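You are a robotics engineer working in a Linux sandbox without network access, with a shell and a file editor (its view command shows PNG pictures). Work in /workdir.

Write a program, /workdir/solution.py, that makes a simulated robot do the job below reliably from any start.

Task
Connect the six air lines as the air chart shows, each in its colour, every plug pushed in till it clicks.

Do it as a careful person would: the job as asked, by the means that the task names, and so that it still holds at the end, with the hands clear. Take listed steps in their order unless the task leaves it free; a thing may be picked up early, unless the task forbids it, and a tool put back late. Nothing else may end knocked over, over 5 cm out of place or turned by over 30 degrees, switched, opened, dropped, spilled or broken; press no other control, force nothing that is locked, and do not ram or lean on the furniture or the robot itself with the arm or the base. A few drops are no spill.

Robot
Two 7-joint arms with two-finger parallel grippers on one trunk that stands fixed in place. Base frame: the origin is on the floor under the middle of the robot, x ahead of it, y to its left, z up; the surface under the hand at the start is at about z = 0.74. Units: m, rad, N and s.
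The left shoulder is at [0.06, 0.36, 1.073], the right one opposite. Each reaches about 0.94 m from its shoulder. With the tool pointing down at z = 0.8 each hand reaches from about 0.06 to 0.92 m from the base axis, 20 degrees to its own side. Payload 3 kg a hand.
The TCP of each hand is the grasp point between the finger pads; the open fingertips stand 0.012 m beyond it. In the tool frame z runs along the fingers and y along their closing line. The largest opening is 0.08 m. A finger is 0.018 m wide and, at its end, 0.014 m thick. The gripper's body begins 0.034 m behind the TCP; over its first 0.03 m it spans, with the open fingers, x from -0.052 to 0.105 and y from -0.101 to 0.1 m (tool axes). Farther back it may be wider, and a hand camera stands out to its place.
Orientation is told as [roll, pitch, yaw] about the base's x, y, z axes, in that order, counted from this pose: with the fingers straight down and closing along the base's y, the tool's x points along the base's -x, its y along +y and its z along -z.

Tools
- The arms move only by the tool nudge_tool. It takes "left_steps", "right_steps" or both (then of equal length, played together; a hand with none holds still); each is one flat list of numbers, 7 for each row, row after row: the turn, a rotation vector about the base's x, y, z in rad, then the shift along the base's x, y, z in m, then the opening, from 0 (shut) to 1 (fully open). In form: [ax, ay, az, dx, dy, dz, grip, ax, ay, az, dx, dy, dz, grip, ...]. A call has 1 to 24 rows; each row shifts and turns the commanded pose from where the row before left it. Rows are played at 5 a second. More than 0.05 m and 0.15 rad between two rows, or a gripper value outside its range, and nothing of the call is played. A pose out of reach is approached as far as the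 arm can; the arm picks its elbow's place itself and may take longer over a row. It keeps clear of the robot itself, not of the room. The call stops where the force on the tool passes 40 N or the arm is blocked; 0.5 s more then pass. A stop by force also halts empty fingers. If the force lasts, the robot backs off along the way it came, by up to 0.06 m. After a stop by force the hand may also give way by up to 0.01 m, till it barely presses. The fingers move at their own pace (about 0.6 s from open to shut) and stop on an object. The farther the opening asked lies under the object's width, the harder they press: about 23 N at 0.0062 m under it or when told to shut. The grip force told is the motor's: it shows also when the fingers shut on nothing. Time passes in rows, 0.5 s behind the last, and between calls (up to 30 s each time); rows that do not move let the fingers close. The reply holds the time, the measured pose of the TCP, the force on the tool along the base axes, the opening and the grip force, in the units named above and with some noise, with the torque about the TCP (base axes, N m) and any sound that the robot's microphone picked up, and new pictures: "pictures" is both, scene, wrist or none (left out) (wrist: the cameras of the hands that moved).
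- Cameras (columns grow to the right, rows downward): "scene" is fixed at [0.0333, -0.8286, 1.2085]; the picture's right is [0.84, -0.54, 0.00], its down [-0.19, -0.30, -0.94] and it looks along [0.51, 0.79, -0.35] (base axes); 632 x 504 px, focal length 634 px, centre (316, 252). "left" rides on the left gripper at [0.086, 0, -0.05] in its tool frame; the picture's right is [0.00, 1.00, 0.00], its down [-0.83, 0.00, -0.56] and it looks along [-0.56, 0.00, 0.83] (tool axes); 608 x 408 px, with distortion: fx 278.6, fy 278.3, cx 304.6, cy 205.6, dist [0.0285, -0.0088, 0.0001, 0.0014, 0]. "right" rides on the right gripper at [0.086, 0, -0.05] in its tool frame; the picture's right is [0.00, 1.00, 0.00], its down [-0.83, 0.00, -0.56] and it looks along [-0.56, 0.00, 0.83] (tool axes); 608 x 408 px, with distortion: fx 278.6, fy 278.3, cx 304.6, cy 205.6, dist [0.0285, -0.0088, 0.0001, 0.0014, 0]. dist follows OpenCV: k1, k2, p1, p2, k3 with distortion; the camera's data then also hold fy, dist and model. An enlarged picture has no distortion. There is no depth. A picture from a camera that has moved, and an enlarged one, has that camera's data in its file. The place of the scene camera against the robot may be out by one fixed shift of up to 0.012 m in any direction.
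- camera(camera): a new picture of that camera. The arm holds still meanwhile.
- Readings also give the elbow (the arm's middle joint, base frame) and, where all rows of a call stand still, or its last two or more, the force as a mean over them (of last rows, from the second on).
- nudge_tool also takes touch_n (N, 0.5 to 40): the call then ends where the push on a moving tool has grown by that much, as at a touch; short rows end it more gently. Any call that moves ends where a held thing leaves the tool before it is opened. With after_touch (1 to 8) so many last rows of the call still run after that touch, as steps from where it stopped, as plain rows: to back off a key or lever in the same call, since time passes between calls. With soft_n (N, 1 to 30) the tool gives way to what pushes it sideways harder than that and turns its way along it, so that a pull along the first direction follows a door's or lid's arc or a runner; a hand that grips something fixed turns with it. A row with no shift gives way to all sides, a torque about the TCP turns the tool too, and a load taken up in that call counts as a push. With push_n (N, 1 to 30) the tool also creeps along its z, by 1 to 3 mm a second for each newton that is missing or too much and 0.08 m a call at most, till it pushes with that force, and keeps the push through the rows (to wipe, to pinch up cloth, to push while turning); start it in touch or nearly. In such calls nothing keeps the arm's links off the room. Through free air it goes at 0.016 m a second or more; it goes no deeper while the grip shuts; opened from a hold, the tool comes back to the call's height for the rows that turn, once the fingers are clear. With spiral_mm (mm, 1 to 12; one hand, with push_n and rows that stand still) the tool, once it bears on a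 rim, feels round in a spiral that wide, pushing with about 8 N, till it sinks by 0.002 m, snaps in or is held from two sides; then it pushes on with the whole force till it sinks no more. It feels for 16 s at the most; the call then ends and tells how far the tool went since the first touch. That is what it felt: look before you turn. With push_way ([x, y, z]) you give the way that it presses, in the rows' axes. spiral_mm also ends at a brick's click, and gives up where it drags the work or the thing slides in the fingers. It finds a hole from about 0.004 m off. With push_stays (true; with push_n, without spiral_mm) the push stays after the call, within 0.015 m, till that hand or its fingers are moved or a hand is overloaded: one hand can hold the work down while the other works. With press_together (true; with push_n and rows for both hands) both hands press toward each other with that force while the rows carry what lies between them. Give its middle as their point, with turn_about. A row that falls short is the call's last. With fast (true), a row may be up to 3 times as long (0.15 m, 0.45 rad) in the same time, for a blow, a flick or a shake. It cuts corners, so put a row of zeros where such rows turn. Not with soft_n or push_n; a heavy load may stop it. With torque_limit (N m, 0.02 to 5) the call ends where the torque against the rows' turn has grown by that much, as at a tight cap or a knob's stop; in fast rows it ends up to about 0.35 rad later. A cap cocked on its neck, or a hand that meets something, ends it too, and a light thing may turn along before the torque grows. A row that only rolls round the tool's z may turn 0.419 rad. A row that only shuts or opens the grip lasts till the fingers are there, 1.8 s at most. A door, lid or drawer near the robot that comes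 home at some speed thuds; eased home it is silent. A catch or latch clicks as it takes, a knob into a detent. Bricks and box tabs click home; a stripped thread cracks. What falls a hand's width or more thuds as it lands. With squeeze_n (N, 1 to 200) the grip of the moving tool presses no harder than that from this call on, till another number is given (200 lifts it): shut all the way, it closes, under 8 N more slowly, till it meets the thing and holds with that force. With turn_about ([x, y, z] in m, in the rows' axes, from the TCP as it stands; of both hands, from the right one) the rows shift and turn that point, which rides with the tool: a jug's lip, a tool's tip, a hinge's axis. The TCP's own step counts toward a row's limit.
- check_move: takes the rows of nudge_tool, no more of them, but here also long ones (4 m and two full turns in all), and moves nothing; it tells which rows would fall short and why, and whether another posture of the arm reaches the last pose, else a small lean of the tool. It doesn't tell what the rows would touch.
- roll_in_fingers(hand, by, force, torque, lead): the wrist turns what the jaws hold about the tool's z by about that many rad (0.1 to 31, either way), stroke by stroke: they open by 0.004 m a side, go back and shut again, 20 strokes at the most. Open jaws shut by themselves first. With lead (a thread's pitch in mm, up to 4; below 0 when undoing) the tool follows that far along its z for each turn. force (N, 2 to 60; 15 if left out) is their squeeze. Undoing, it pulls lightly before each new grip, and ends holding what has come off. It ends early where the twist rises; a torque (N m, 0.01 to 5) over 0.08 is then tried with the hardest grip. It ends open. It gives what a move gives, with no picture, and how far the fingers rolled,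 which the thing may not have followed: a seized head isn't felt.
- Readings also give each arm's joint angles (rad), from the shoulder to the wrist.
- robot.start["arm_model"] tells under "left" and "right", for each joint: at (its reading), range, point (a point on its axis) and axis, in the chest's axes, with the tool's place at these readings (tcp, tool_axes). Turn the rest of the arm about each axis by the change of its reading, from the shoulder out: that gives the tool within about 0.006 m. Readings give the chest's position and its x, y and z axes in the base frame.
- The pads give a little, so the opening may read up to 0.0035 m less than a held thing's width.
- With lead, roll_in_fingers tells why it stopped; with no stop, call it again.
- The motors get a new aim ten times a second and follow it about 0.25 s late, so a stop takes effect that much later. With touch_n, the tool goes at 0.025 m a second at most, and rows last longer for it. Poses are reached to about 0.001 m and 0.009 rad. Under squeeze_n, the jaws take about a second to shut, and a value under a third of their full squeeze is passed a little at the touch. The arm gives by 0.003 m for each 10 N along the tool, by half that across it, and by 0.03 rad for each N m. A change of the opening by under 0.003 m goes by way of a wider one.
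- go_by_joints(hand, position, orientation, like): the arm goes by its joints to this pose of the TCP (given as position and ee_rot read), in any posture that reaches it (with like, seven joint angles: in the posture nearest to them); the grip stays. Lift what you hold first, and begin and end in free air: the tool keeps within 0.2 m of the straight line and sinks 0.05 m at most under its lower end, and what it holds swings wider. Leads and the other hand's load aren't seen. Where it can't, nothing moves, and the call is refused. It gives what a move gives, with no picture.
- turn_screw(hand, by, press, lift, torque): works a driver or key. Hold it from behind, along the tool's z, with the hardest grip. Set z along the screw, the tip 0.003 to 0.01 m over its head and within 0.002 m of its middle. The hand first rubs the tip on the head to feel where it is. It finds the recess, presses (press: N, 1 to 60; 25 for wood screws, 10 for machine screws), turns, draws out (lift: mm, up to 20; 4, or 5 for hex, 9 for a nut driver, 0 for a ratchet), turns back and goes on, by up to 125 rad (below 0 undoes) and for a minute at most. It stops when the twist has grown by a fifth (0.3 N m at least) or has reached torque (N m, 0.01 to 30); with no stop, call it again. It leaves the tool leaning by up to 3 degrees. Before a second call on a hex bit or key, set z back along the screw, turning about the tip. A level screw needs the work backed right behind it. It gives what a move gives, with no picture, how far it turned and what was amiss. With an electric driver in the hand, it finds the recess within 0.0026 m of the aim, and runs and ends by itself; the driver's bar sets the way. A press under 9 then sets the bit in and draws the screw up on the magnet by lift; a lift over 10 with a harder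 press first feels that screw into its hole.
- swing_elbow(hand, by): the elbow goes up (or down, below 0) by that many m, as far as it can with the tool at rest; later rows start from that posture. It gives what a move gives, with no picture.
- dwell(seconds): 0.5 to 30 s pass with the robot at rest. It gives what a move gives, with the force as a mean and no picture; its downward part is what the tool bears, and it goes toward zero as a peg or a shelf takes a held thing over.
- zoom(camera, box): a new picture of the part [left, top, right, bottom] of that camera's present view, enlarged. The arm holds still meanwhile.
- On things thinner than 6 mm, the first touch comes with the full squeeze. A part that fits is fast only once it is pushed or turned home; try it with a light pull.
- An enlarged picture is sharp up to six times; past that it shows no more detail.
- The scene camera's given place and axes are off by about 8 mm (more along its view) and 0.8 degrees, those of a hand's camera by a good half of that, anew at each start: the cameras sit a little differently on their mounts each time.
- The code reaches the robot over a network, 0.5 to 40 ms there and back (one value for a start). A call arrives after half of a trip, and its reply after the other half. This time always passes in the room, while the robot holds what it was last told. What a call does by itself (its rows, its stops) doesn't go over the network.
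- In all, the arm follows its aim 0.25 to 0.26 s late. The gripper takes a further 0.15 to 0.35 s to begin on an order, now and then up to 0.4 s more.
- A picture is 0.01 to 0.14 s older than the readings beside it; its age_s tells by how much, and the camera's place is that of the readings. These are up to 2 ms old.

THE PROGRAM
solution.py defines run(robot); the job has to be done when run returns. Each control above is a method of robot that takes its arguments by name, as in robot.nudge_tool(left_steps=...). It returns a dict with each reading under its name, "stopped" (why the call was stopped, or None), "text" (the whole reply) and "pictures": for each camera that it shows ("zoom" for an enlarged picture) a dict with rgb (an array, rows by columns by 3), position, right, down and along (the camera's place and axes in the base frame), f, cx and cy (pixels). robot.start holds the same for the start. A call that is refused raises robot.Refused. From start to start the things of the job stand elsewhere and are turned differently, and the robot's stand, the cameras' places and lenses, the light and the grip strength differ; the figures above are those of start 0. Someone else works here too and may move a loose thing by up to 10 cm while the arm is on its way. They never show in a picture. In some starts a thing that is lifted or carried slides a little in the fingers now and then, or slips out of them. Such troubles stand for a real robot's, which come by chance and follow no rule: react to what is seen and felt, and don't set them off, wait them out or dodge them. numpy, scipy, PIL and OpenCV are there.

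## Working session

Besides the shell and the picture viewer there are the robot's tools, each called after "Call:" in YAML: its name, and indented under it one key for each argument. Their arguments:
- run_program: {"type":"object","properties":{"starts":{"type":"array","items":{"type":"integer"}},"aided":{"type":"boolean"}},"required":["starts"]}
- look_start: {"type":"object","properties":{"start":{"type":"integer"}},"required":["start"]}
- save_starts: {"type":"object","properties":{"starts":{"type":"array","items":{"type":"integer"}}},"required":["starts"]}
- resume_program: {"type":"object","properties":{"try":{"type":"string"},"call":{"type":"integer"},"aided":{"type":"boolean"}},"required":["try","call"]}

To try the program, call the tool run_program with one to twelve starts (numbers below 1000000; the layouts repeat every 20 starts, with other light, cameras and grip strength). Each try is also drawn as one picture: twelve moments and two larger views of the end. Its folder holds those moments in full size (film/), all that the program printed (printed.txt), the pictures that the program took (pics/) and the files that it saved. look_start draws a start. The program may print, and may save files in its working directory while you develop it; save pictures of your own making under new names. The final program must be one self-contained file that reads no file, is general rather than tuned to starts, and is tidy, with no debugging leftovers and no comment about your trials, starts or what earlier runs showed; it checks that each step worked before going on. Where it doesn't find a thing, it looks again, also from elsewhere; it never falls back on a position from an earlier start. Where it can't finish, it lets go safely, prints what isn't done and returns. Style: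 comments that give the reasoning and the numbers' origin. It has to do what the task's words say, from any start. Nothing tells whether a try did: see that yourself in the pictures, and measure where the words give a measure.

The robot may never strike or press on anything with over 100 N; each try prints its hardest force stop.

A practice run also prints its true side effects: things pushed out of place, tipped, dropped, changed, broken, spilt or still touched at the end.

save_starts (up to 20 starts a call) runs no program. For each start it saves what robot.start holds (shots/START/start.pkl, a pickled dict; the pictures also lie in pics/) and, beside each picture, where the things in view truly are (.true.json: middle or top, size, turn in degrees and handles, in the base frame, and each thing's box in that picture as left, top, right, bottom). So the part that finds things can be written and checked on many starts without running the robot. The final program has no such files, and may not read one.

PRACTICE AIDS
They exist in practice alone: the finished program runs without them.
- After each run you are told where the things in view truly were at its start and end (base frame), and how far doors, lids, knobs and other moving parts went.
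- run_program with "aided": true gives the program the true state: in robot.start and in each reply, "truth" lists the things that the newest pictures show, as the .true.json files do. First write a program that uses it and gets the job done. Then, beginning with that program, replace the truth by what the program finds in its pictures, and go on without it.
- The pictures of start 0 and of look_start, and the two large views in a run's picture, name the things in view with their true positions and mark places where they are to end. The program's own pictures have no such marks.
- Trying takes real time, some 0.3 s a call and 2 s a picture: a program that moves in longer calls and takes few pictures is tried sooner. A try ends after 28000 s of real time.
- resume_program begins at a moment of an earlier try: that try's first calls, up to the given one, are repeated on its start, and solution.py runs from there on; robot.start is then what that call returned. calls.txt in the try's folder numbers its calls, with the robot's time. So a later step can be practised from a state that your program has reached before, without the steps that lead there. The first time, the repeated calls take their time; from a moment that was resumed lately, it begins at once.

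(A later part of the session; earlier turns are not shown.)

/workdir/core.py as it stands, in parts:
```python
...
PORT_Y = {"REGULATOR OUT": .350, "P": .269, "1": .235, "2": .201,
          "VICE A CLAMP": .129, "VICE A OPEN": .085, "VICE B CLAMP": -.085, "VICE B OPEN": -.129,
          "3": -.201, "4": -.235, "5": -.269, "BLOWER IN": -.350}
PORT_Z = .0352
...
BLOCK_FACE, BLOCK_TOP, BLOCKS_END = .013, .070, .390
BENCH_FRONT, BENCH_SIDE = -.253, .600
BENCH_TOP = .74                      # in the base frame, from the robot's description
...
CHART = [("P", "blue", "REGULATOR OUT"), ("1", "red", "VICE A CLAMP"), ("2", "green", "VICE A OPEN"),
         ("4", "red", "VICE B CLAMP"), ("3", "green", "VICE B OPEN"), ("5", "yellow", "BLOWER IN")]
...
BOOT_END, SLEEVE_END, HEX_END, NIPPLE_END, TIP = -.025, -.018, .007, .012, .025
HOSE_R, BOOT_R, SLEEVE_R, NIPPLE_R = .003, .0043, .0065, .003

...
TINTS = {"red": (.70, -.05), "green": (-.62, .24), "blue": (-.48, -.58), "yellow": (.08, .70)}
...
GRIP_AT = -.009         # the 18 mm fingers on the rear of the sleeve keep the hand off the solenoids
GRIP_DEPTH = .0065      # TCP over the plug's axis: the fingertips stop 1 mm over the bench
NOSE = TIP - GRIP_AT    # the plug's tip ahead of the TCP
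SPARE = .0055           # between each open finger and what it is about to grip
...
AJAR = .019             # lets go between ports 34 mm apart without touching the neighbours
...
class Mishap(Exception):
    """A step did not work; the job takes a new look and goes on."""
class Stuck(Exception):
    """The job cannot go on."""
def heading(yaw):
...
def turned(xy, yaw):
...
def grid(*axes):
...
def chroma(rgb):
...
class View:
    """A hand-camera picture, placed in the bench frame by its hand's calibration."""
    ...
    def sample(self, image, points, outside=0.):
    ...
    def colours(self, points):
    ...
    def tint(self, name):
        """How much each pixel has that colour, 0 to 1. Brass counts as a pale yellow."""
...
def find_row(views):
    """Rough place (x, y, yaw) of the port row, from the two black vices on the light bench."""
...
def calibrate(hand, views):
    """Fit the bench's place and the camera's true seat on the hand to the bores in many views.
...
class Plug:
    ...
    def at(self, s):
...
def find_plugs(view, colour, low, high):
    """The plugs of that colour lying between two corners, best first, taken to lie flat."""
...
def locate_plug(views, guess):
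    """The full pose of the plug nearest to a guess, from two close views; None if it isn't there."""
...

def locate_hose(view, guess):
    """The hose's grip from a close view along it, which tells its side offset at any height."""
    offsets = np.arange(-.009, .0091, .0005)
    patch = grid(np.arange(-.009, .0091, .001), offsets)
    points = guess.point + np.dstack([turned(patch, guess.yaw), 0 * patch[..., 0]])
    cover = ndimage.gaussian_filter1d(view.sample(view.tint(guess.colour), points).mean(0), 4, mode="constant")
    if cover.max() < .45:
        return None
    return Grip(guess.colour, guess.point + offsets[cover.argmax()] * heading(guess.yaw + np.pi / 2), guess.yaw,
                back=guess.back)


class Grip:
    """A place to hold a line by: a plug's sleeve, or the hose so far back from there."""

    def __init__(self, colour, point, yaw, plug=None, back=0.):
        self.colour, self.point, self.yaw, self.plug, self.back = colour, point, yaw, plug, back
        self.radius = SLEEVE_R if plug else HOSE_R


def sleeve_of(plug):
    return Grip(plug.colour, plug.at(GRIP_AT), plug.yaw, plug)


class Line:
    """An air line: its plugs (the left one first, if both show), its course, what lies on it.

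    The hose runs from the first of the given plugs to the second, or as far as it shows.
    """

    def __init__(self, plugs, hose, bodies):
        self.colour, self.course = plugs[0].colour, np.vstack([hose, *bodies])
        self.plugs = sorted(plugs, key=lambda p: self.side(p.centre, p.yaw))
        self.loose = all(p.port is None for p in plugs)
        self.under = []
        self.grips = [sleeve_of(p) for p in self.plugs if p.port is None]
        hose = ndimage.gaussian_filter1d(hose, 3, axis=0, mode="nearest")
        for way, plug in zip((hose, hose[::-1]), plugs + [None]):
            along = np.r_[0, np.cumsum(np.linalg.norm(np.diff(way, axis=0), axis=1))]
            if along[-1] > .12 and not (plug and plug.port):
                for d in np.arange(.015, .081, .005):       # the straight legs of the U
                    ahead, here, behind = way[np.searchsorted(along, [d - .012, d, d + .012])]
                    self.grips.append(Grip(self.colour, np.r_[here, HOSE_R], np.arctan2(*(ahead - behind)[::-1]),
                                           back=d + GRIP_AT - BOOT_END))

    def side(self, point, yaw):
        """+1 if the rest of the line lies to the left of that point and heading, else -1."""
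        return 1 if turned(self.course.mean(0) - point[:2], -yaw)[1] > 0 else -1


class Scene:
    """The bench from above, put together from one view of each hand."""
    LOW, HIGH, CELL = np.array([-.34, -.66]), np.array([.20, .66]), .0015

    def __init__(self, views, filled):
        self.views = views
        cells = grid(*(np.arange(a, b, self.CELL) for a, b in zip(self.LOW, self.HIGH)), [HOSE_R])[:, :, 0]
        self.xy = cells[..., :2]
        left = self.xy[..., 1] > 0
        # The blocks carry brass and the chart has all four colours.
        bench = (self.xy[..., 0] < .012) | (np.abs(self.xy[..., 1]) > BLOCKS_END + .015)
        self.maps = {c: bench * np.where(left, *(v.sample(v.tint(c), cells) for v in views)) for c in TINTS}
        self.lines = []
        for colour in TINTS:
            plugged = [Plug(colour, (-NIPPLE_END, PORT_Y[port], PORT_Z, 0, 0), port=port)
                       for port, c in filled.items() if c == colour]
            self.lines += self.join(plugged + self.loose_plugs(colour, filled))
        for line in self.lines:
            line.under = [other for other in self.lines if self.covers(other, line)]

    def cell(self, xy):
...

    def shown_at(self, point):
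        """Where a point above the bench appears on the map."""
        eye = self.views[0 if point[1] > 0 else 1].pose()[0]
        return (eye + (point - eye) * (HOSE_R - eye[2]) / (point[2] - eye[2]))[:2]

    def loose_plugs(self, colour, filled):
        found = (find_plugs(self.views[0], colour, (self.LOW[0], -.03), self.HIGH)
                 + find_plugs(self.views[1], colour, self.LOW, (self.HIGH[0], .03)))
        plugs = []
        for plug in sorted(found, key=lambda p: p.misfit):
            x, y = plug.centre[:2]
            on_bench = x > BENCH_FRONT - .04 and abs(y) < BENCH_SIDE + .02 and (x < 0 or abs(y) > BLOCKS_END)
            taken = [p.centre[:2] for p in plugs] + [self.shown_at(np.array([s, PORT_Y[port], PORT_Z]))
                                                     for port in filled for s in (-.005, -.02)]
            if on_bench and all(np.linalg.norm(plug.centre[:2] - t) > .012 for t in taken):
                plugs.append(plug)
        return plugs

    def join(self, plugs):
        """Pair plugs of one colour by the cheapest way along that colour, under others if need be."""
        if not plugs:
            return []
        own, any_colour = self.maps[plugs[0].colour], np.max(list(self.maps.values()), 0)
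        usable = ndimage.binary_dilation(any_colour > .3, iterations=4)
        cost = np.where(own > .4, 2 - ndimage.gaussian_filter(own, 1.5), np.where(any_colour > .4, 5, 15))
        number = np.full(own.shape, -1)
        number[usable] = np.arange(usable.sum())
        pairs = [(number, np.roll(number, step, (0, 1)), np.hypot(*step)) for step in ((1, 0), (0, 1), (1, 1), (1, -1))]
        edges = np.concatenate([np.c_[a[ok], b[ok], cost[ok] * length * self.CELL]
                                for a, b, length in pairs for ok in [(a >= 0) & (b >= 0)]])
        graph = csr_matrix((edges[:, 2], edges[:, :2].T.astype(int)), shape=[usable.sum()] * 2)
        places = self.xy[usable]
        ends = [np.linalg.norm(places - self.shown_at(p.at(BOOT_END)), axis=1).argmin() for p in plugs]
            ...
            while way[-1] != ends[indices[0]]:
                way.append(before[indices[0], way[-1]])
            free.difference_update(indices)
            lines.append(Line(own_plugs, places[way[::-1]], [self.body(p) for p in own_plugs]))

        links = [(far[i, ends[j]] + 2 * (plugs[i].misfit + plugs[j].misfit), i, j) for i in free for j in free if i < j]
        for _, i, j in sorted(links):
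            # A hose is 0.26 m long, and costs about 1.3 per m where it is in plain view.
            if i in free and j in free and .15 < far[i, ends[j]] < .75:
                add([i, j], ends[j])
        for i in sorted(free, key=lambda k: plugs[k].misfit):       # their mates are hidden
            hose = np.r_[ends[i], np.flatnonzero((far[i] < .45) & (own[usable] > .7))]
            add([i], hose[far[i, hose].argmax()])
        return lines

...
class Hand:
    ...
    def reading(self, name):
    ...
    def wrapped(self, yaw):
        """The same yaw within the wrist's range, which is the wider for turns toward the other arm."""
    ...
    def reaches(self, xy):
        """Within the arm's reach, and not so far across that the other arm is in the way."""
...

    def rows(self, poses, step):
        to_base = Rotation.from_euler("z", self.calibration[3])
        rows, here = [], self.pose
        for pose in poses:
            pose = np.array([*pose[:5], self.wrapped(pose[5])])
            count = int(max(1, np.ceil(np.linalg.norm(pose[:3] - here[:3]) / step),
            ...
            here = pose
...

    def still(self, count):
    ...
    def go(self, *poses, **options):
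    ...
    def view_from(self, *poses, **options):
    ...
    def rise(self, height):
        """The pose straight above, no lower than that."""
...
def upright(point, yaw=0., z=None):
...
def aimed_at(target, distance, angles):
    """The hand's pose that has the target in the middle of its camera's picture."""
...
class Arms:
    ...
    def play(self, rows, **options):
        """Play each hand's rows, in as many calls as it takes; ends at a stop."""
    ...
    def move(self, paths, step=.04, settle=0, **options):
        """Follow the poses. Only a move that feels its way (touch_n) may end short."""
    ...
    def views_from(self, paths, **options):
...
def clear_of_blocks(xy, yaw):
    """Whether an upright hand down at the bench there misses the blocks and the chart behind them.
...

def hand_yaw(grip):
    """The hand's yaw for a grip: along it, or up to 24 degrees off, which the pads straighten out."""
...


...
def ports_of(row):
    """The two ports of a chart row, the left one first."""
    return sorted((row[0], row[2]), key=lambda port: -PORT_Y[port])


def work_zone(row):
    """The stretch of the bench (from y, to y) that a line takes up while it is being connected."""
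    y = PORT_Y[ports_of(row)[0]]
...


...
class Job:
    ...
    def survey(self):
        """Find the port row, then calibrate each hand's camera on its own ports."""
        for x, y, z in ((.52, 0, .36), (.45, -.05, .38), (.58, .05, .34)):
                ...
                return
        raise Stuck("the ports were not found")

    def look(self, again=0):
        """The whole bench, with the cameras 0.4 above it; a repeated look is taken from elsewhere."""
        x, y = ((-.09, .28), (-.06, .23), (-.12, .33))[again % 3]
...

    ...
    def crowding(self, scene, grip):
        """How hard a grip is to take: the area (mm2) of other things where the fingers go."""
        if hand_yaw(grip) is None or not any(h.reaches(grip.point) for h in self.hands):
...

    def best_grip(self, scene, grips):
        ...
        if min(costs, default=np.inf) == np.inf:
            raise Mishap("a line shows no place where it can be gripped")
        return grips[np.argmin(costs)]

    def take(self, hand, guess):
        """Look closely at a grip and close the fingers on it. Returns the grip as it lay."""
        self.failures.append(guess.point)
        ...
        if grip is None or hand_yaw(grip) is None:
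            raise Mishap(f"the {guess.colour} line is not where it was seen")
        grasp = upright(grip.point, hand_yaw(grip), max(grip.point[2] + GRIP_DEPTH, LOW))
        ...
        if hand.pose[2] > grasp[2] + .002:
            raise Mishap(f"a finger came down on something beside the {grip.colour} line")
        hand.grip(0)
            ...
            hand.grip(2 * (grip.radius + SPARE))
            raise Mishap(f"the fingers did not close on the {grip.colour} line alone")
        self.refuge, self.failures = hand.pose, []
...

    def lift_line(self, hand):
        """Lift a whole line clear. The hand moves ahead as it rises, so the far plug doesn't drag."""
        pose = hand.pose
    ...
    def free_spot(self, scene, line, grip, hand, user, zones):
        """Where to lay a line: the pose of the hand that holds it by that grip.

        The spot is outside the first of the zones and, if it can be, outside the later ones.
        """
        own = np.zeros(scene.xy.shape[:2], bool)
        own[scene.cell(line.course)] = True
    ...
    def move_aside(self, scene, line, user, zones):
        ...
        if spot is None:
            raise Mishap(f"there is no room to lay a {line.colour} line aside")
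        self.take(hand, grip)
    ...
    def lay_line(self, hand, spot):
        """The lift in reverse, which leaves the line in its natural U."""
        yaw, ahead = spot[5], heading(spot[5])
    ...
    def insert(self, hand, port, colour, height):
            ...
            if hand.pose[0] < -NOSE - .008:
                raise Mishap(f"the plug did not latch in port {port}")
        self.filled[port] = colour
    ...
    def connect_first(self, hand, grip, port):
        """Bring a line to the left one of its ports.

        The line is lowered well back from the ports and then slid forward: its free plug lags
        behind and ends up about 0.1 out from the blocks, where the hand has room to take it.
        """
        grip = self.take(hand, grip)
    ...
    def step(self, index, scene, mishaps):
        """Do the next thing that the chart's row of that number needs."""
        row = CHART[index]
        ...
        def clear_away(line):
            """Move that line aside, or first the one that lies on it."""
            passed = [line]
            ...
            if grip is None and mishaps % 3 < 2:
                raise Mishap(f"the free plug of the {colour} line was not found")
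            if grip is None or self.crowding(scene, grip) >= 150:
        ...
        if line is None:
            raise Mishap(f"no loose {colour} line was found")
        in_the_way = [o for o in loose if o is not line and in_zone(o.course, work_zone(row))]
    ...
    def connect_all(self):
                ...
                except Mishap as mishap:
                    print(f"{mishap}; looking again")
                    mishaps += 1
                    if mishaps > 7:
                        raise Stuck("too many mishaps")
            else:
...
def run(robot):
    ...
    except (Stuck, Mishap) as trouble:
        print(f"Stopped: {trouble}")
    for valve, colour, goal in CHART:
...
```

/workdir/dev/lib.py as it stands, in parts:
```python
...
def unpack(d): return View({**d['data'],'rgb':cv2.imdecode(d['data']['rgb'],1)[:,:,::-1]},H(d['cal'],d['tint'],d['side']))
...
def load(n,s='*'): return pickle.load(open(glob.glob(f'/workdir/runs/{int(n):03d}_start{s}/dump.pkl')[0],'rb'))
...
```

```bash
cd /workdir
python - <<'E'
p='src/2_view.py'; s=open(p).read()
old=s[s.index("def locate_hose("):s.index("class Scene:")]
new='''class Grip:
    """A place to hold a line by: a plug's sleeve, or the hose so far back from there.

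    end is the pose (x, y, yaw) of the sleeve at the line's nearer end.
    """

    def __init__(self, colour, point, yaw, end, plug=None, back=0.):
        self.colour, self.point, self.yaw, self.end, self.plug, self.back = colour, point, yaw, end, plug, back
        self.radius = SLEEVE_R if plug else HOSE_R


def sleeve_of(plug):
    return Grip(plug.colour, plug.at(GRIP_AT), plug.yaw, np.r_[plug.at(GRIP_AT)[:2], plug.yaw], plug)


def locate_hose(view, guess):
    """A grip on a hose from a close view along it, which tells its side offset at any height."""
    offsets = np.arange(-.009, .0091, .0005)
    patch = grid(np.arange(-.009, .0091, .001), offsets)
    points = guess.point + np.dstack([turned(patch, guess.yaw), 0 * patch[..., 0]])
    cover = ndimage.gaussian_filter1d(view.sample(view.tint(guess.colour), points).mean(0), 4, mode="constant")
    if cover.max() < .45:
        return None
    point = guess.point + offsets[cover.argmax()] * heading(guess.yaw + np.pi / 2)
    return Grip(guess.colour, point, guess.yaw, guess.end, back=guess.back)


class Line:
    """An air line: its plugs (the left one first, if both show), its course, what lies on it.

    The hose runs from the first of the given plugs to the second, or as far as it shows.
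    """

    def __init__(self, plugs, hose, bodies):
        self.colour, self.course = plugs[0].colour, np.vstack([hose, *bodies])
        self.plugs = sorted(plugs, key=lambda p: self.side(p.centre, p.yaw))
        self.loose = all(p.port is None for p in plugs)
        self.under = []
        self.grips = [sleeve_of(p) for p in self.plugs if p.port is None]
        hose = ndimage.gaussian_filter1d(hose, 3, axis=0, mode="nearest")
        for way, plug in zip((hose, hose[::-1]), plugs + [None]):
            along = np.r_[0, np.cumsum(np.linalg.norm(np.diff(way, axis=0), axis=1))]
            if along[-1] < .16 or plug and plug.port:
                continue

            def pose_at(d):
                ahead, here, behind = way[np.searchsorted(along, [d - .012, d, d + .012])]
                return np.r_[here, np.arctan2(*(ahead - behind)[::-1])]

            # The U's legs are straight for 0.08; a line that is in a port may be held up to its bend.
            for d in np.arange(.015, .081 if self.loose else .136, .005):
                x, y, yaw = pose_at(d)
                self.grips.append(Grip(self.colour, np.array([x, y, HOSE_R]), yaw,
                                       sleeve_of(plug).end if plug else pose_at(.012), back=d + GRIP_AT - BOOT_END))

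    def side(self, point, yaw):
        """+1 if the rest of the line lies to the left of that point and heading, else -1."""
        return 1 if turned(self.course.mean(0) - point[:2], -yaw)[1] > 0 else -1


'''
s=s.replace(old,new)
s=s.replace('''        self.lines = []
        for colour in TINTS:
            plugged = [Plug(colour, (-NIPPLE_END, PORT_Y[port], PORT_Z, 0, 0), port=port)
                       for port, c in filled.items() if c == colour]
            self.lines += self.join(plugged + self.loose_plugs(colour, filled))
''','''        self.filled = {port: colour for port, colour in filled.items() if self.shows_plug(port, colour)}
        self.lines = []
        for colour in TINTS:
            plugs = [Plug(colour, (-NIPPLE_END, PORT_Y[port], PORT_Z, 0, 0), port=port)
                     for port, c in self.filled.items() if c == colour] + self.loose_plugs(colour)
            self.lines += self.join(plugs[:2 * sum(row[1] == colour for row in CHART)])
''')
s=s.replace('''    def shown_at(self, point):
        """Where a point above the bench appears on the map."""
        eye = self.views[0 if point[1] > 0 else 1].pose()[0]
        return (eye + (point - eye) * (HOSE_R - eye[2]) / (point[2] - eye[2]))[:2]

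    def loose_plugs(self, colour, filled):
''','''    def view_of(self, y):
        return self.views[0 if y > 0 else 1]

    def shown_at(self, point, height=HOSE_R):
        """Where the line of sight through a point is at that height: by default, on the map."""
        eye = self.view_of(point[1]).pose()[0]
        return (eye + (point - eye) * (height - eye[2]) / (point[2] - eye[2]))[:2]

    def shows_plug(self, port, colour):
        """Whether a sleeve of that colour stands out of the port; a hose may cross over it."""
        view, sleeve = self.view_of(PORT_Y[port]), np.arange(SLEEVE_END, HEX_END, .002) - NIPPLE_END
        return view.sample(view.tint(colour), grid(sleeve, PORT_Y[port] + np.array([-.003, .003]), [PORT_Z])).mean() > .25

    def loose_plugs(self, colour):
''')
s=s.replace("for port in filled for s in (-.005, -.02)]","for port in self.filled for s in (-.005, -.02)]")
s=s.replace("np.where(any_colour > .4, 5, 15))","np.where(any_colour > .4, 12, 25))")
s=s.replace(".15 < far[i, ends[j]] < .75:",".15 < far[i, ends[j]] < 1.2:")
s=s.replace("(far[i] < .45) & (own[usable] > .7))]","(far[i] < .6) & (own[usable] > .7))]")
open(p,'w').write(s)

p='src/3_hand.py'; s=open(p).read()
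old=s[s.index("def hand_yaw("):]
s=s.replace(old,'')
s=s.replace('''    def rows(self, poses, step):''','''    def can_stand(self, xy, yaw):
        """Whether the hand can be upright down at the bench there."""
        return self.reaches(xy) & clear_of_blocks(xy, yaw) & (-3.85 < self.wrapped(yaw) * self.outward < 1.68)

    def yaw_for(self, grip):
        """The hand's yaw for a grip: along it, or up to 24 degrees off, which the pads straighten out."""
        offsets = sorted(np.radians(np.arange(-24, 25, 3)), key=abs)
        return next((grip.yaw + off for off in offsets if self.can_stand(grip.point, grip.yaw + off)), None)

    def rows(self, poses, step):''')
open(p,'w').write(s)
E
cat > src/4_job.py <<'E'
# ---------------------------------------------------------------- the job

TRAVEL = .15        # the empty fingers clear the gauge and the blower's pipe, 0.13 high
CARRY = .26         # a line hangs 0.22 below the plug that it is held by
LANE = -.07         # lines are carried here, so that one that slips lands on the bench
LOW = SLEEVE_R + GRIP_DEPTH
ROOMY, BLOCKED = 10, 150        # mm2 of other things under the fingers


def ports_of(row):
    """The two ports of a chart row, the left one first."""
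    return sorted((row[0], row[2]), key=lambda port: -PORT_Y[port])


def work_zone(row):
    """The stretch of the bench (from y, to y) that a line takes up while it is being connected."""
    y = PORT_Y[ports_of(row)[0]]
    return y - .195, y + .035


def in_zone(points, zone):
    return ((points[..., 1] > zone[0]) & (points[..., 1] < zone[1]) & (points[..., 0] < .01)).any(-1)


class Job:
    def __init__(self, robot):
        self.arms = Arms(robot)
        self.left, self.right = self.hands = self.arms.hands
        self.filled = {}            # port: colour of the plug latched in it
        self.failures = []          # where a grasp has failed since a line was last moved
        self.refuge = None          # where the thing in the hand is laid down if a step fails

    def hand_for(self, row):
        return self.left if PORT_Y[row[0]] > 0 else self.right

    def other(self, hand):
        return self.right if hand is self.left else self.left

    def done(self, row):
        return row[0] in self.filled and row[2] in self.filled

    # ---- survey

    def survey(self):
        """Find the port row, then calibrate each hand's camera on its own ports."""
        for x, y, z in ((.52, 0, .36), (.45, -.05, .38), (.58, .05, .34)):
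            for hand in self.hands:
                hand.calibration = np.r_[0, 0, BENCH_TOP, np.zeros(7)]
            views = self.arms.views_from({h: [h.rise(.3), (x, y - .04 + .3 * h.outward, z, 0, .35, 0)]
                                          for h in self.hands})
            row = find_row(views)
            if row is None:
                continue
            for hand, view in zip(self.hands, views):
                hand.calibration[[0, 1, 3]] = row
                bench = grid(np.arange(-.2, -.02, .01), np.arange(-.55, .55, .01), [0.])
                hand.bench_tint = np.nanmedian(chroma(view.colours(bench)).reshape(-1, 2), 0)
            # Turning the hand about all three axes is what shows the camera's shift on its seat.
            shots = []
            for distance, *angles in ((.25, 0, -.1, 0), (.17, 0, -.55, 0), (.2, .35, -.3, .5), (.2, -.35, -.35, .45),
                                      (.2, -.35, -.3, -.5), (.2, .35, -.35, -.45)):
                shots.append(self.arms.views_from(
                    {h: [aimed_at(np.array([0, .22 * h.outward, PORT_Z]), distance, angles)] for h in self.hands}))
            if all(calibrate(hand, own) for hand, own in zip(self.hands, zip(*shots))):
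                return
        raise Stuck("the ports were not found")

    def look(self, again=0):
        """The whole bench, with the cameras 0.4 above it; a repeated look is taken from elsewhere."""
        x, y, z = ((-.09, .28, .32), (-.10, .23, .35), (-.12, .33, .32))[again % 3]
        views = self.arms.views_from({h: [h.rise(TRAVEL), (x, y * h.outward, z, 0, .38, 0)] for h in self.hands})
        scene = Scene(views, self.filled)
        self.filled = scene.filled
        return scene

    # ---- taking hold

    def crowding(self, scene, hand, grip):
        """How hard a grip is to take: the area (mm2) of other things where the fingers go."""
        yaw = hand.yaw_for(grip)
        if yaw is None:
            return np.inf
        inner = grip.radius + SPARE
        # A connected hose stands off the bench; between the fingers it would be caught behind the pads.
        raised = [scene.shown_at(np.r_[p, HOSE_R], PORT_Z - .005) for line in scene.lines
                  if not line.loose and line.colour != grip.colour for p in line.course[::3]
                  if np.linalg.norm(p - grip.point[:2]) < .06]
        if raised and (np.abs(turned(raised - grip.point[:2], -yaw)) < [.013, inner + .009]).all(1).any():
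            return np.inf
        cells = 0
        for colour, shown in scene.maps.items():
            # On the map the thing itself is shifted by its height and blurred by a few mm.
            centre, gap = (scene.shown_at(grip.point), .0045) if colour == grip.colour else (grip.point[:2], .001)
            across = np.arange(grip.radius + gap, inner + .0151, scene.CELL)
            fingers = grid(np.arange(-.0095, .0096, scene.CELL), np.r_[across, -across])
            cells += np.sum(shown[scene.cell(centre + turned(fingers, yaw))] > .5)
        failed = sum(np.linalg.norm(grip.point - p) < .012 for p in self.failures)
        return cells * (1000 * scene.CELL) ** 2 + BLOCKED * failed

    def best_grip(self, scene, hands, grips):
        """The hand and grip with the most room; if there is little to choose, the first hand and a sleeve."""
        choices = [(hand, grip) for hand in hands for grip in grips]
        costs = [self.crowding(scene, hand, grip) + (0 if grip.plug else ROOMY + 100 * grip.back)
                 + 3 * ROOMY * hands.index(hand) for hand, grip in choices]
        if min(costs, default=np.inf) == np.inf:
            raise Mishap("a line shows no place where it can be gripped")
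        return choices[np.argmin(costs)]

    def take(self, hand, guess):
        """Look closely at a grip and close the fingers on it. Returns the grip as it lay."""
        self.failures.append(guess.point)
        yaw, over = hand.yaw_for(guess), guess.point
        hand.opening = 2 * (guess.radius + SPARE)
        make_way = {self.other(hand): [upright((-.2, -.47 * hand.outward, .33))]}
        if guess.plug:
            # Two views 60 mm apart give the plug's height, in case it rests on something.
            aside = min((over + sign * .06 * heading(yaw + np.pi / 2) for sign in (1, -1)),
                        key=lambda p: p[0] - 10 * hand.reaches(p))
            self.arms.move({hand: [upright(aside, yaw, TRAVEL + .03)], **make_way})
            plug = locate_plug([hand.view_from(upright(aside, yaw, .11)),
                                hand.view_from(upright(over, yaw, .11), upright(over, yaw, .085))], guess.plug)
            grip = plug and sleeve_of(plug)
        else:
            self.arms.move({hand: [upright(over, yaw, TRAVEL + .03)], **make_way})
            grip = locate_hose(hand.view_from(upright(over, yaw, .085)), guess)
        if grip is None or np.linalg.norm(grip.point[:2] - over[:2]) > .02 or hand.yaw_for(grip) is None:
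            raise Mishap(f"the {guess.colour} line is not where it was seen")
        grasp = upright(grip.point, hand.yaw_for(grip), max(grip.point[2] + GRIP_DEPTH, LOW))
        hand.go(upright(grasp, grasp[5], .06), upright(grasp, grasp[5], grasp[2] + .016), step=.025)
        if hand.go(grasp, step=.002, touch_n=4)["stopped"] and hand.pose[2] > grasp[2] + .0025:
            raise Mishap(f"a finger came down on something beside the {grip.colour} line")
        hand.grip(0)
        # The pads give, so the opening reads about 1 mm under the true width.
        if abs(hand.reading("width") - (2 * grip.radius - .001)) > .002:
            hand.grip(2 * (grip.radius + SPARE))
            raise Mishap(f"the fingers did not close on the {grip.colour} line alone")
        self.refuge, self.failures = hand.pose, []
        return grip

    def lift_line(self, hand, wary=False):
        """Lift a whole line clear. The hand moves ahead as it rises, so the far plug doesn't drag."""
        pose = hand.pose
        ahead = heading(pose[5]) * (1 if hand.reaches(pose[:3] + .06 * heading(pose[5])) else 0)
        way = [upright(pose[:3] + s * ahead, pose[5], z) for s, z in ((0, .07), (.015, .13), (.06, .22), (.06, CARRY))]
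        if not wary:
            hand.go(*way, step=.02)
        elif hand.go(*way, step=.01, touch_n=10)["stopped"]:
            raise Mishap("a line is caught on something")

    def carry(self, hand, to):
        pose = hand.pose
        same_end = min(pose[1] * hand.outward, to[1] * hand.outward) > BLOCKS_END + .05
        way = [] if same_end else [upright((min(pose[0], LANE), pose[1], CARRY), pose[5]),
                                   upright((min(to[0], LANE), to[1], CARRY), to[5])]
        hand.go(*way, to, step=.025, settle=2)

    def set_down(self, hand, pose):
        hand.go(upright(pose, pose[5], .03), step=.02)
        hand.go(upright(pose, pose[5], LOW + .001), step=.002, touch_n=4)
        hand.grip(hand.reading("width") + 2 * SPARE)
        hand.go(hand.rise(.06), step=.02)

    # ---- moving a line out of the way

    def free_spot(self, scene, line, grip, hand, user, zones):
        """Where to lay a line: the pose of the hand that holds it by that grip.

        The spot is outside the first of the zones. If it can be, it is also clear of other lines,
        within reach of the hand that will connect the line, and outside the later zones.
        """
        own = np.zeros(scene.xy.shape[:2], bool)
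        own[scene.cell(line.course)] = True
        own = ndimage.distance_transform_edt(~own) * scene.CELL < .014
        others = np.any([(m > .5) & ~(own & (c in (line.colour, "yellow"))) for c, m in scene.maps.items()], 0)
        room = ndimage.distance_transform_edt(~ndimage.binary_opening(others, np.ones((2, 2)))) * scene.CELL
        # At rest a line is a U, 0.09 between its plugs and 0.165 from their tips to the bend.
        side = line.side(grip.point, grip.yaw)
        outline = np.array([(u, side * v) for u in np.linspace(-.115, .034, 9) for v in np.linspace(0, .09, 5)]
                           + [(-.132, side * .045)])
        places = grid(np.arange(-.22, .17, .01), np.arange(-.57, .571, .01)).reshape(-1, 2)
        best = (np.inf, None)
        for yaw in (0, np.pi / 2, -np.pi / 2):
            points = places[:, None] + turned(outline, yaw)
            held = places - turned([grip.back, 0], yaw)
            first = places + turned([0, max(side, 0) * .09], yaw)
            inside = np.minimum(points[..., 0] - BENCH_FRONT, BENCH_SIDE - np.abs(points[..., 1]))
            gap = room[scene.cell(points)].min(1)
            ok = ((inside.min(1) > -.02) & (inside[:, outline[:, 0] > -.05].min(1) > .035)
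                  & ~((points[..., 0] > -.01) & (np.abs(points[..., 1]) < BLOCKS_END + .03)).any(1)
                  & (points[..., 0].max(1) < .17) & ~in_zone(points, (zones[0][0] - .025, zones[0][1] + .025))
                  & hand.can_stand(held, yaw) & hand.reaches(held + .07 * heading(yaw)[:2]))
            handy = np.all([user.can_stand(first + slack, yaw) for slack in ([0, 0], [.012, .012], [.012, -.012])], 0)
            cost = (sum(in_zone(points, (a - .02, b + .02)) for a, b in zones[1:]) + .3 * (yaw != 0)
                    + 30 * np.clip(.04 - gap, 0, None) + 10 * (gap < .015) + 5 * ~handy
                    + 15 * np.clip(.01 - inside.min(1), 0, None)
                    + .5 * np.linalg.norm(held - grip.point[:2], axis=1) + np.where(ok, 0, np.inf))
            if cost.min() < best[0]:
                best = (cost.min(), upright((*held[cost.argmin()], 0), yaw))
        return best[1]

    def move_aside(self, scene, line, user, zones):
        hand, grip = self.best_grip(scene, [user, self.other(user)], line.grips)
        spot = self.free_spot(scene, line, grip, hand, user, zones)
        if spot is None:
            raise Mishap(f"there is no room to lay a {line.colour} line aside")
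        self.take(hand, grip)
        self.lift_line(hand, wary=bool(line.under))
        self.lay_line(hand, spot)

    def lay_line(self, hand, spot):
        """The lift in reverse, which leaves the line in its natural U."""
        yaw, ahead = spot[5], heading(spot[5])
        self.carry(hand, upright(spot[:3] + .06 * ahead, yaw, CARRY))
        self.refuge = spot
        hand.go(*(upright(spot[:3] + s * ahead, yaw, z) for s, z in ((.06, .22), (.02, .13), (0, .07))), step=.02)
        self.set_down(hand, spot)

    def draw_back(self, scene, hand, line, anchor, goal):
        """Swing the free end of a line that is in one port away from the blocks, by its hose."""
        side = np.sign(PORT_Y[goal] - PORT_Y[anchor])
        port = np.array([BOOT_END - NIPPLE_END, PORT_Y[anchor]])
        target = np.array([-.11, PORT_Y[anchor] + .145 * side, .9 * side])      # the widest U that stays put
        spots = {}
        for grip in line.grips:
            for flip in (0, np.pi) * (not grip.plug):
                turn = target[2] - grip.end[2]
                reach = target[:2] + turned(grip.point[:2] - grip.end[:2], turn) - port
                slack = .9 * (HOSE_LENGTH - grip.back)
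                spot = upright((*port + reach * min(1, slack / np.linalg.norm(reach)), 0), grip.yaw + flip + turn)
                if hand.can_stand(spot, spot[5]) and abs(hand.wrapped(spot[5]) - hand.wrapped(grip.yaw + flip)) < 2.5:
                    spots[Grip(grip.colour, grip.point, grip.yaw + flip, grip.end, back=grip.back)] = spot
        _, grip = self.best_grip(scene, [hand], list(spots))
        self.take(hand, grip)
        pose, spot = hand.pose, spots[grip]
        if hand.go(upright(pose, pose[5], .055), upright(spot, spot[5], .055), step=.01, touch_n=8)["stopped"]:
            raise Mishap(f"the {line.colour} line is caught on something")
        self.set_down(hand, spot)

    # ---- plugging in

    def insert(self, hand, port, colour, height):
        """Push the held plug in till it clicks, and let go."""
        y, inward = PORT_Y[port], heading(hand.calibration[3]).tolist()
        hand.go(upright((-NOSE - .012, y, height)), step=.02)
        # The joints stick by up to 1 mm when they reverse, so the aim is trimmed while creeping forward.
        for gap in (.007, .004, .002):
            if hand.go(upright((-NOSE - gap, y, height)), step=.002, touch_n=6)["stopped"]:
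                break
        self.arms.heard = ""
        # The seal and the latch take 12 N. The push is aimed past the seat, so that it ends by force.
        for force in (17, 21, 24):
            hand.go(np.r_[-NOSE + .027, hand.pose[1:]], step=.0013, touch_n=force)
            if "snap" not in self.arms.heard and hand.pose[0] < -NOSE + .005:       # on the rim
                self.arms.play({hand: hand.still(4)}, push_n=9, spiral_mm=4, push_way=inward)
            if "snap" in self.arms.heard:
                break
            self.arms.play({hand: hand.still(4)}, soft_n=2)                         # sheds side load
        else:
            # A latch holds over 40 N, the seal alone far less: what stays in under 20 N is latched.
            hand.go(np.r_[-NOSE - .015, hand.pose[1:]], step=.0013, touch_n=20)
            if hand.pose[0] < -NOSE + .008 or not hand.holding:
                raise Mishap(f"the plug did not latch in port {port}")
        self.filled[port] = colour
        seated = hand.pose
        hand.grip(AJAR)
        hand.go(upright(seated[:3] - [.004, 0, 0], z=seated[2] + .02), upright(seated[:3] - [.02, 0, 0], z=.11), step=.02)

    def connect_first(self, hand, grip, port):
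        """Bring a line to the left one of its ports.

        The line is laid out sideways, well back from the ports, and then slid forward: its free plug
        lags behind and ends up about 0.1 out from the blocks, where the hand has room to take it.
        """
        grip = self.take(hand, grip)
        height = hand.pose[2] + PORT_Z - grip.point[2]
        y = PORT_Y[port]
        self.lift_line(hand)
        self.carry(hand, upright((-.11, y - .06, CARRY)))
        self.refuge = upright((-.09, y, 0))
        for tries_left in (2, 1, 0):
            view = hand.view_from(upright((-.11, y - .06, .21)), upright((-.12, y, .11)), upright((-.12, y, .055)),
                                  step=.015)
            # Laid out, the free plug is 0.12 to the side; if it has closed in to 0.09, it won't lag enough.
            closed_in = [p for p in find_plugs(view, grip.colour, (-.15, y - .11), (-.06, y - .05)) if p.misfit < .15]
            if not closed_in or not tries_left:
                break
            hand.go(upright((-.11, y - .06, CARRY)), step=.02, settle=2)
        hand.go(upright((-.06, y, .05)), step=.015)
        self.insert(hand, port, grip.colour, height)

    def connect_second(self, hand, grip, port):
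        grip = self.take(hand, grip)
        pose = hand.pose
        height = pose[2] + PORT_Z - grip.point[2]
        x = -NOSE - .012
        hand.go(upright(pose, pose[5], .05), upright((min(pose[0], x - .02), pose[1], .08)),
                upright((x - .01, PORT_Y[port], .08)), step=.02)
        self.insert(hand, port, grip.colour, height)

    # ---- choosing what to do

    def step(self, index, scene, mishaps):
        """Do the next thing that the chart's row of that number needs."""
        row = CHART[index]
        hand, colour, ports = self.hand_for(row), row[1], ports_of(row)
        loose = [line for line in scene.lines if line.loose]
        # Of two lines of one colour, the left one is for the left ports.
        row_of = {}
        for c in TINTS:
            rows = [i for i, r in enumerate(CHART) if r[1] == c and not self.filled.keys() & ports_of(r)]
            lines = sorted((line for line in loose if line.colour == c), key=lambda line: -len(line.plugs))[:len(rows)]
            row_of.update(zip(sorted(lines, key=lambda line: -line.course[:, 1].mean()), rows))

        def clear_away(line):
            """Move that line aside, or first the one that lies on it."""
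            passed = [line]
            while above := [o for o in passed[-1].under if o.loose and o not in passed]:
                passed.append(above[0])
            own = row_of.get(passed[-1], index)
            self.move_aside(scene, passed[-1], self.hand_for(CHART[own]),
                            [work_zone(r) for r in CHART[index:max(own, index + 1)]])

        if self.filled.keys() & ports:
            anchor, goal = ports if ports[0] in self.filled else ports[::-1]
            line = next(line for line in scene.lines if any(p.port == anchor for p in line.plugs))
            grip = next((g for g in line.grips if g.plug), None)
            near = [o for o in loose if o in line.under
                    or grip and np.linalg.norm(o.course - grip.point[:2], axis=1).min() < .03]
            if near:
                return clear_away(near[0])
            if grip is None and mishaps % 3 < 2:
                raise Mishap(f"the free plug of the {colour} line was not found")
            if grip is None or self.crowding(scene, hand, grip) >= BLOCKED:
                return self.draw_back(scene, hand, line, anchor, goal)
            return self.connect_second(hand, grip, goal)
        line = next((line for line, i in row_of.items() if i == index), None)
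        if line is None:
            raise Mishap(f"no loose {colour} line was found")
        in_the_way = [o for o in loose if o is not line and in_zone(o.course, work_zone(row))]
        if in_the_way:
            return clear_away(in_the_way[0])
        grip = line.grips[0]
        if (line.under or line.side(grip.point, grip.yaw) > 0 or self.crowding(scene, hand, grip) > ROOMY
                or abs(hand.yaw_for(grip) - grip.yaw) > .06):
            return clear_away(line)
        return self.connect_first(hand, grip, ports[0])

    def recover(self):
        """After a mishap: lay down what a hand still holds, and feel that it comes up free."""
        for hand in self.hands:
            if hand.holding and hand.pose[2] > CARRY - .03:
                self.lay_line(hand, self.refuge)
            elif hand.holding:
                hand.go(hand.rise(.06), upright(self.refuge, self.refuge[5], .06), step=.02)
                self.set_down(hand, self.refuge)
            elif hand.opening == 0:
                hand.grip(AJAR)

    def connect_all(self):
        steps, mishaps = [0] * len(CHART), [0] * len(CHART)
        index, troubled = 0, False
        while True:
            try:
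                if troubled:
                    self.recover()
                scene, troubled = self.look(mishaps[index]), False
                to_do = [i for i, row in enumerate(CHART) if not self.done(row) and steps[i] < 20]
                if not to_do:
                    return
                index = to_do[0]
                steps[index] += 1
                self.step(index, scene, mishaps[index])
            except Mishap as mishap:
                print(f"{mishap}; looking again")
                mishaps[index] += 1
                troubled = True
                if sum(mishaps) > MAX_MISHAPS:
                    raise Stuck("too many mishaps")


MAX_MISHAPS = 12


def run(robot):
    job = Job(robot)
    try:
        job.survey()
        job.connect_all()
    except (Stuck, Mishap) as trouble:
        print(f"Stopped: {trouble}")
    for row in CHART:
        if not job.done(row):
            print(f"Not done: the {row[1]} line from {row[0]} to {row[2]}.")
    if all(map(job.done, CHART)):
        print("All six lines are connected.")


E
python - <<'E'
p='/workdir/src/1_head.py'; s=open(p).read()
s=s.replace("HOSE_R, BOOT_R, SLEEVE_R, NIPPLE_R = .003, .0043, .0065, .003","HOSE_R, SLEEVE_R, NIPPLE_R = .003, .0065, .003\nHOSE_LENGTH = .26")
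open(p,'w').write(s)
E
cat > src/9_dev.py <<'E'
# ======== development wrapper ========
import pickle, traceback, time as _time
_log = open('log.txt', 'w')
_run = run
_T = {}
_dump = []
DEV = dict(inhand=False, offset=0., drops=0.)
def L(*a):
    print(*[np.round(x, 4) if isinstance(x, (np.ndarray, float)) else x for x in a], file=_log, flush=True)
np.set_printoptions(suppress=True, linewidth=200)
def _truth(h, near, radius):
    """true plugs near a pose, relative to it (mm) in its heading"""
    out = []
    for t in _T.get('truth', []):
        if 'plug' in t['name']:
            c = np.array(t['centre']) - h.calibration[:3]; c[:2] = turned(c[:2], -h.calibration[3]); c -= near[:3]
            if np.linalg.norm(c) < radius:
                c[:2] = turned(c[:2], -near[5])
                out.append((t['name'][0], (c * 1000).round(1).tolist(), round((t['yaw'] + 90 - np.degrees(near[5]) + 180) % 360 - 180), t['tilt'] - 90))
    return out
def _pack(v):
    d = dict(v.data); d['rgb'] = cv2.imencode('.jpg', np.asarray(d['rgb'], np.uint8)[:, :, ::-1], [cv2.IMWRITE_JPEG_QUALITY, 97, cv2.IMWRITE_JPEG_SAMPLING_FACTOR, cv2.IMWRITE_JPEG_SAMPLING_FACTOR_444])[1]
    return dict(data=d, cal=v.hand.calibration.copy(), tint=v.hand.bench_tint, side=v.hand.side)
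class _Robot:
    def __init__(s, r): s.r = r; s.start = r.start; s.Refused = r.Refused; s.n = 0; s.job = None
    def __getattr__(s, name):
        def call(**kw):
            s.n += 1
            r = getattr(s.r, name)(**kw)
            if 'truth' in r and r.get('pictures'): _T['truth'] = r['truth']
            extra = [l.split('the commanded pose')[0].replace('the force on the tool changed by as much as was asked', 'touch').replace('it sank and bears again, or is held from two sides', 'sank').replace('tool went since the first touch', 'went') for l in r['text'].split('\n') if not l.startswith(('left', 'right', 'chest', 'time', 'picture', 'stops so'))]
            if name == 'nudge_tool' and (extra or 'push_n' in kw or 'soft_n' in kw):
                side = 'left' if 'left_steps' in kw else 'right'
                h = getattr(s.job, side); s.job.arms.readings = r
                L('   call', s.n, extra, {k: v for k, v in kw.items() if k.endswith('_n')}, 'F', r[side + '_contact_force'], 'w', r[side + '_width'], (h.pose * 1000).round(1))
            return r
        return call
def _wrap(cls, name, pre=None, post=None):
    f = getattr(cls, name) if cls else globals()[name]
    def g(*a, **k):
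        if pre: pre(*a, **k)
        r = f(*a, **k)
        if post: post(r, *a, **k)
        return r
    if cls: setattr(cls, name, g)
    else: globals()[name] = g
def _P(p): return None if p is None else (p.colour[0], (p.centre * 1000).round(1).tolist(), round(float(np.degrees(p.yaw))), round(float(np.degrees(p.rise))), round(float(p.misfit), 3))
def run(robot):
    rb = _Robot(robot)
    rng = np.random.default_rng(int(abs(sum(robot.start['left_position']) + sum(robot.start['right_contact_force'])) * 1e4))
    _wrap(Job, '__init__', post=lambda r, j, *a: setattr(rb, 'job', j))
    _wrap(None, 'find_row', post=lambda r, v: (L('row', r and np.array(r)), _dump.append(('row', [_pack(x) for x in v]))))
    _wrap(None, 'calibrate', post=lambda r, h, v: (L('cal', h.side, r, h.calibration), _dump.append(('cal', [_pack(x) for x in v]))))
    def looked(s, j, *a):
        _dump.append(('scene', [_pack(v) for v in s.views], dict(j.filled), rb.n))
        L('LOOK call', rb.n, 't', j.arms.readings['time_s'], 'dump', len(_dump) - 1, 'in', len(j.filled), ' | '.join(l.colour[0] + ('' if l.loose else '*') + ''.join('(%d,%d,%d)' % (p.centre[0] * 1000, p.centre[1] * 1000, np.degrees(p.yaw)) for p in l.plugs if not p.port) + ''.join('<' + o.colour[0] for o in l.under) for l in s.lines if not all(p.port for p in l.plugs) or len(l.plugs) < 2))
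    _wrap(Job, 'look', post=looked)
    def located(r, v, g):
        t = _truth(v[0].hand, upright((r or g).centre, (r or g).yaw), .03)
        _dump.append(('plug', [_pack(x) for x in v], g.colour, g.pose, t))
        L('  located', _P(r), 'dump', len(_dump) - 1, t)
    _wrap(None, 'locate_plug', post=located)
    def inhand(tag, j, h):
        t = ''
        if DEV['inhand']:
            r = rb.camera(camera=h.side); t = _truth(h, h.pose, .04)
            _dump.append(('inhand', [_pack(View(r['pictures'][h.side], h))], h.pose, t, tag))
        L('  ' + tag, 'call', rb.n, h.side, (h.pose * 1000).round(1), 'w', h.reading('width'), t, 'dump', len(_dump) - 1)
    _wrap(Job, 'take', post=lambda r, j, h, *a, **k: inhand('took', j, h))
    _wrap(Job, 'insert', pre=lambda j, h, *a, **k: inhand('insert', j, h))
    _insert = Job.insert
    def insert(j, h, port, colour, height, *a):
        o = DEV['offset'] * rng.uniform(0, 1) * heading(rng.uniform(0, 7))[:2]
        if DEV['offset']: L('  offset', o * 1000)
        y = PORT_Y[port]; PORT_Y[port] = y + o[0]
        try: return _insert(j, h, port, colour, height + o[1], *a)
        finally: PORT_Y[port] = y
    Job.insert = insert
    _wrap(None, 'locate_hose', post=lambda r, v, g: (_dump.append(('hose', [_pack(v)], g.colour, g.point, g.yaw)), L('  hose', g.colour, g.point, g.yaw, g.back, r and r.point, 'dump', len(_dump) - 1)))
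    _wrap(Job, 'draw_back', pre=lambda *a: L('  draw_back'))
    _wrap(Job, 'lay_line', pre=lambda j, h, s: L('  lay', s[[0, 1, 5]]))
    def found(r, v, c, lo, hi):
        if lo[0] == -.15:
            _dump.append(('land', [_pack(v)], c, v.hand.pose))
            L('  landing', [_P(p) for p in r], 'dump', len(_dump) - 1, _truth(v.hand, v.hand.pose, .16))
    _wrap(None, 'find_plugs', post=found)
    _wrap(Mishap, '__init__', pre=lambda s, m: L('MISHAP call', rb.n, m[:120]))
    t0 = _time.time()
    try:
        _run(rb)
    except Exception:
        L(traceback.format_exc()); print('EXC', traceback.format_exc()[-300:])
    L('real', round(_time.time() - t0), 'cpu', round(_time.process_time()))
    pickle.dump(_dump, open('dump.pkl', 'wb'))
E
cat > build.sh <<'E'
#!/bin/bash
cd /workdir; cat src/[1-5]*.py > core.py
if [ "$1" = final ]; then python - <<'P'
open('solution.py','w').write(open('core.py').read().rstrip()+'\n')
P
else cat core.py src/9_dev.py > solution.py; echo "DEV.update($1)" >> solution.py; fi
python -m py_compile solution.py
E
./build.sh "inhand=True, offset=.003"
cat > dev/t_step.py <<'E'
# dry-run the decision step on all recorded scenes
import sys; sys.path.insert(0,'dev')
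from lib import *
import core
class R: start={}
class Did(Exception): pass
def dry(e,mishaps=0):
    j=Job(R); vs=[]
    for h,d in zip(j.hands,e[1]):
        h.calibration=d['cal']; h.bench_tint=d['tint']; v=unpack(d); v.hand=h; vs.append(v)
    s=Scene(vs,e[2]); j.filled=s.filled
    out=[]
    fs=j.free_spot
    def spot(*a): r=fs(*a); out.append('spot %s'%(None if r is None else r[[0,1,5]].round(2))); return r
    j.free_spot=spot
    def take(h,g): out.append('%s takes %s %s %d back %.3f crowd %.0f'%(h.side,g.colour,(g.point[:2]*1000).round(),np.degrees(g.yaw),g.back,j.crowding(s,h,g))); raise Did
    j.take=take
    todo=[i for i,r in enumerate(CHART) if not j.done(r)]
    if len(s.filled)!=len(e[2]): out.append('LOST %s'%(set(e[2])-set(s.filled)))
    if todo:
        try: j.step(todo[0],s,mishaps)
        except Did: pass
        except Mishap as m: out.append('MISHAP %s'%m)
    return s,' '.join(l.colour[0]+str(len(l.plugs))+''.join('<'+o.colour[0] for o in l.under) for l in s.lines),out
if __name__=='__main__':
    D=load(sys.argv[1],sys.argv[2])
    for i,e in enumerate(D):
        if e[0]=='scene' and (len(sys.argv)<4 or str(i) in sys.argv[3:]): print(i,*dry(e)[1:])
E
python dev/t_step.py 9 1 3 6 9 10 12 16 & python dev/t_step.py 9 3 42 46 50 52 > /tmp/o; wait; cat /tmp/o;  python dev/t_step.py 9 0 51 55 63
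```

```text
3 r2 r2<y g2 g2 b2<y y2<r<b ['spot [-0.11  0.5   0.  ]', 'left takes red [-109.  468.] 21 back 0.000 crowd 0']
6 r2 r2<y g2 g2 b2<y y2<r<b ['spot [0.09 0.51 0.  ]', 'left takes green [-103.  244.] 34 back 0.000 crowd 0']
9 r2 r2<y g2 g2 b2<y y2<r<b ['spot [-0.08 -0.35  0.  ]', 'right takes red [-81. -66.] -11 back 0.000 crowd 0']
10 r2 r2<y g2 g1 g1 b2 y2<r ['left takes blue [-136.   88.] 33 back 0.000 crowd 0']
12 r2 r2<y g2 g1 b2<y y2<r<b ['spot [-0.08 -0.35  0.  ]', 'right takes red [-81. -67.] -11 back 0.000 crowd 0']
16 r2 r2<y g2 g1 b2 y2<r ['left takes blue [-58. 240.] -21 back 0.000 crowd 0']
42 r2 r2<g g2 g2 b2 y2 ['right takes red [ -65. -203.] -26 back 0.000 crowd 0']
46 r2 r2<g g2 g2 b2 y2 ['right takes green [ -53. -308.] -5 back 0.000 crowd 0']
50 r2<g r2<g g2 g2 b2 y2 ['right takes green [-151. -196.] -44 back 0.106 crowd 0']
52 r2<g r2<g g2 g2 b2 y2 ['right takes green [-155. -192.] -47 back 0.111 crowd 0']
51 r2<g r2<g g2 g2 b2 y2 ['right takes green [ -93. -267.] -44 back 0.000 crowd 0']
55 r2<g r2<g g2 g2 b2 y2 ['right takes yellow [  60. -462.] 89 back 0.000 crowd 0']
63 r2<g r2<g g2 g2 b2 y2 []
```

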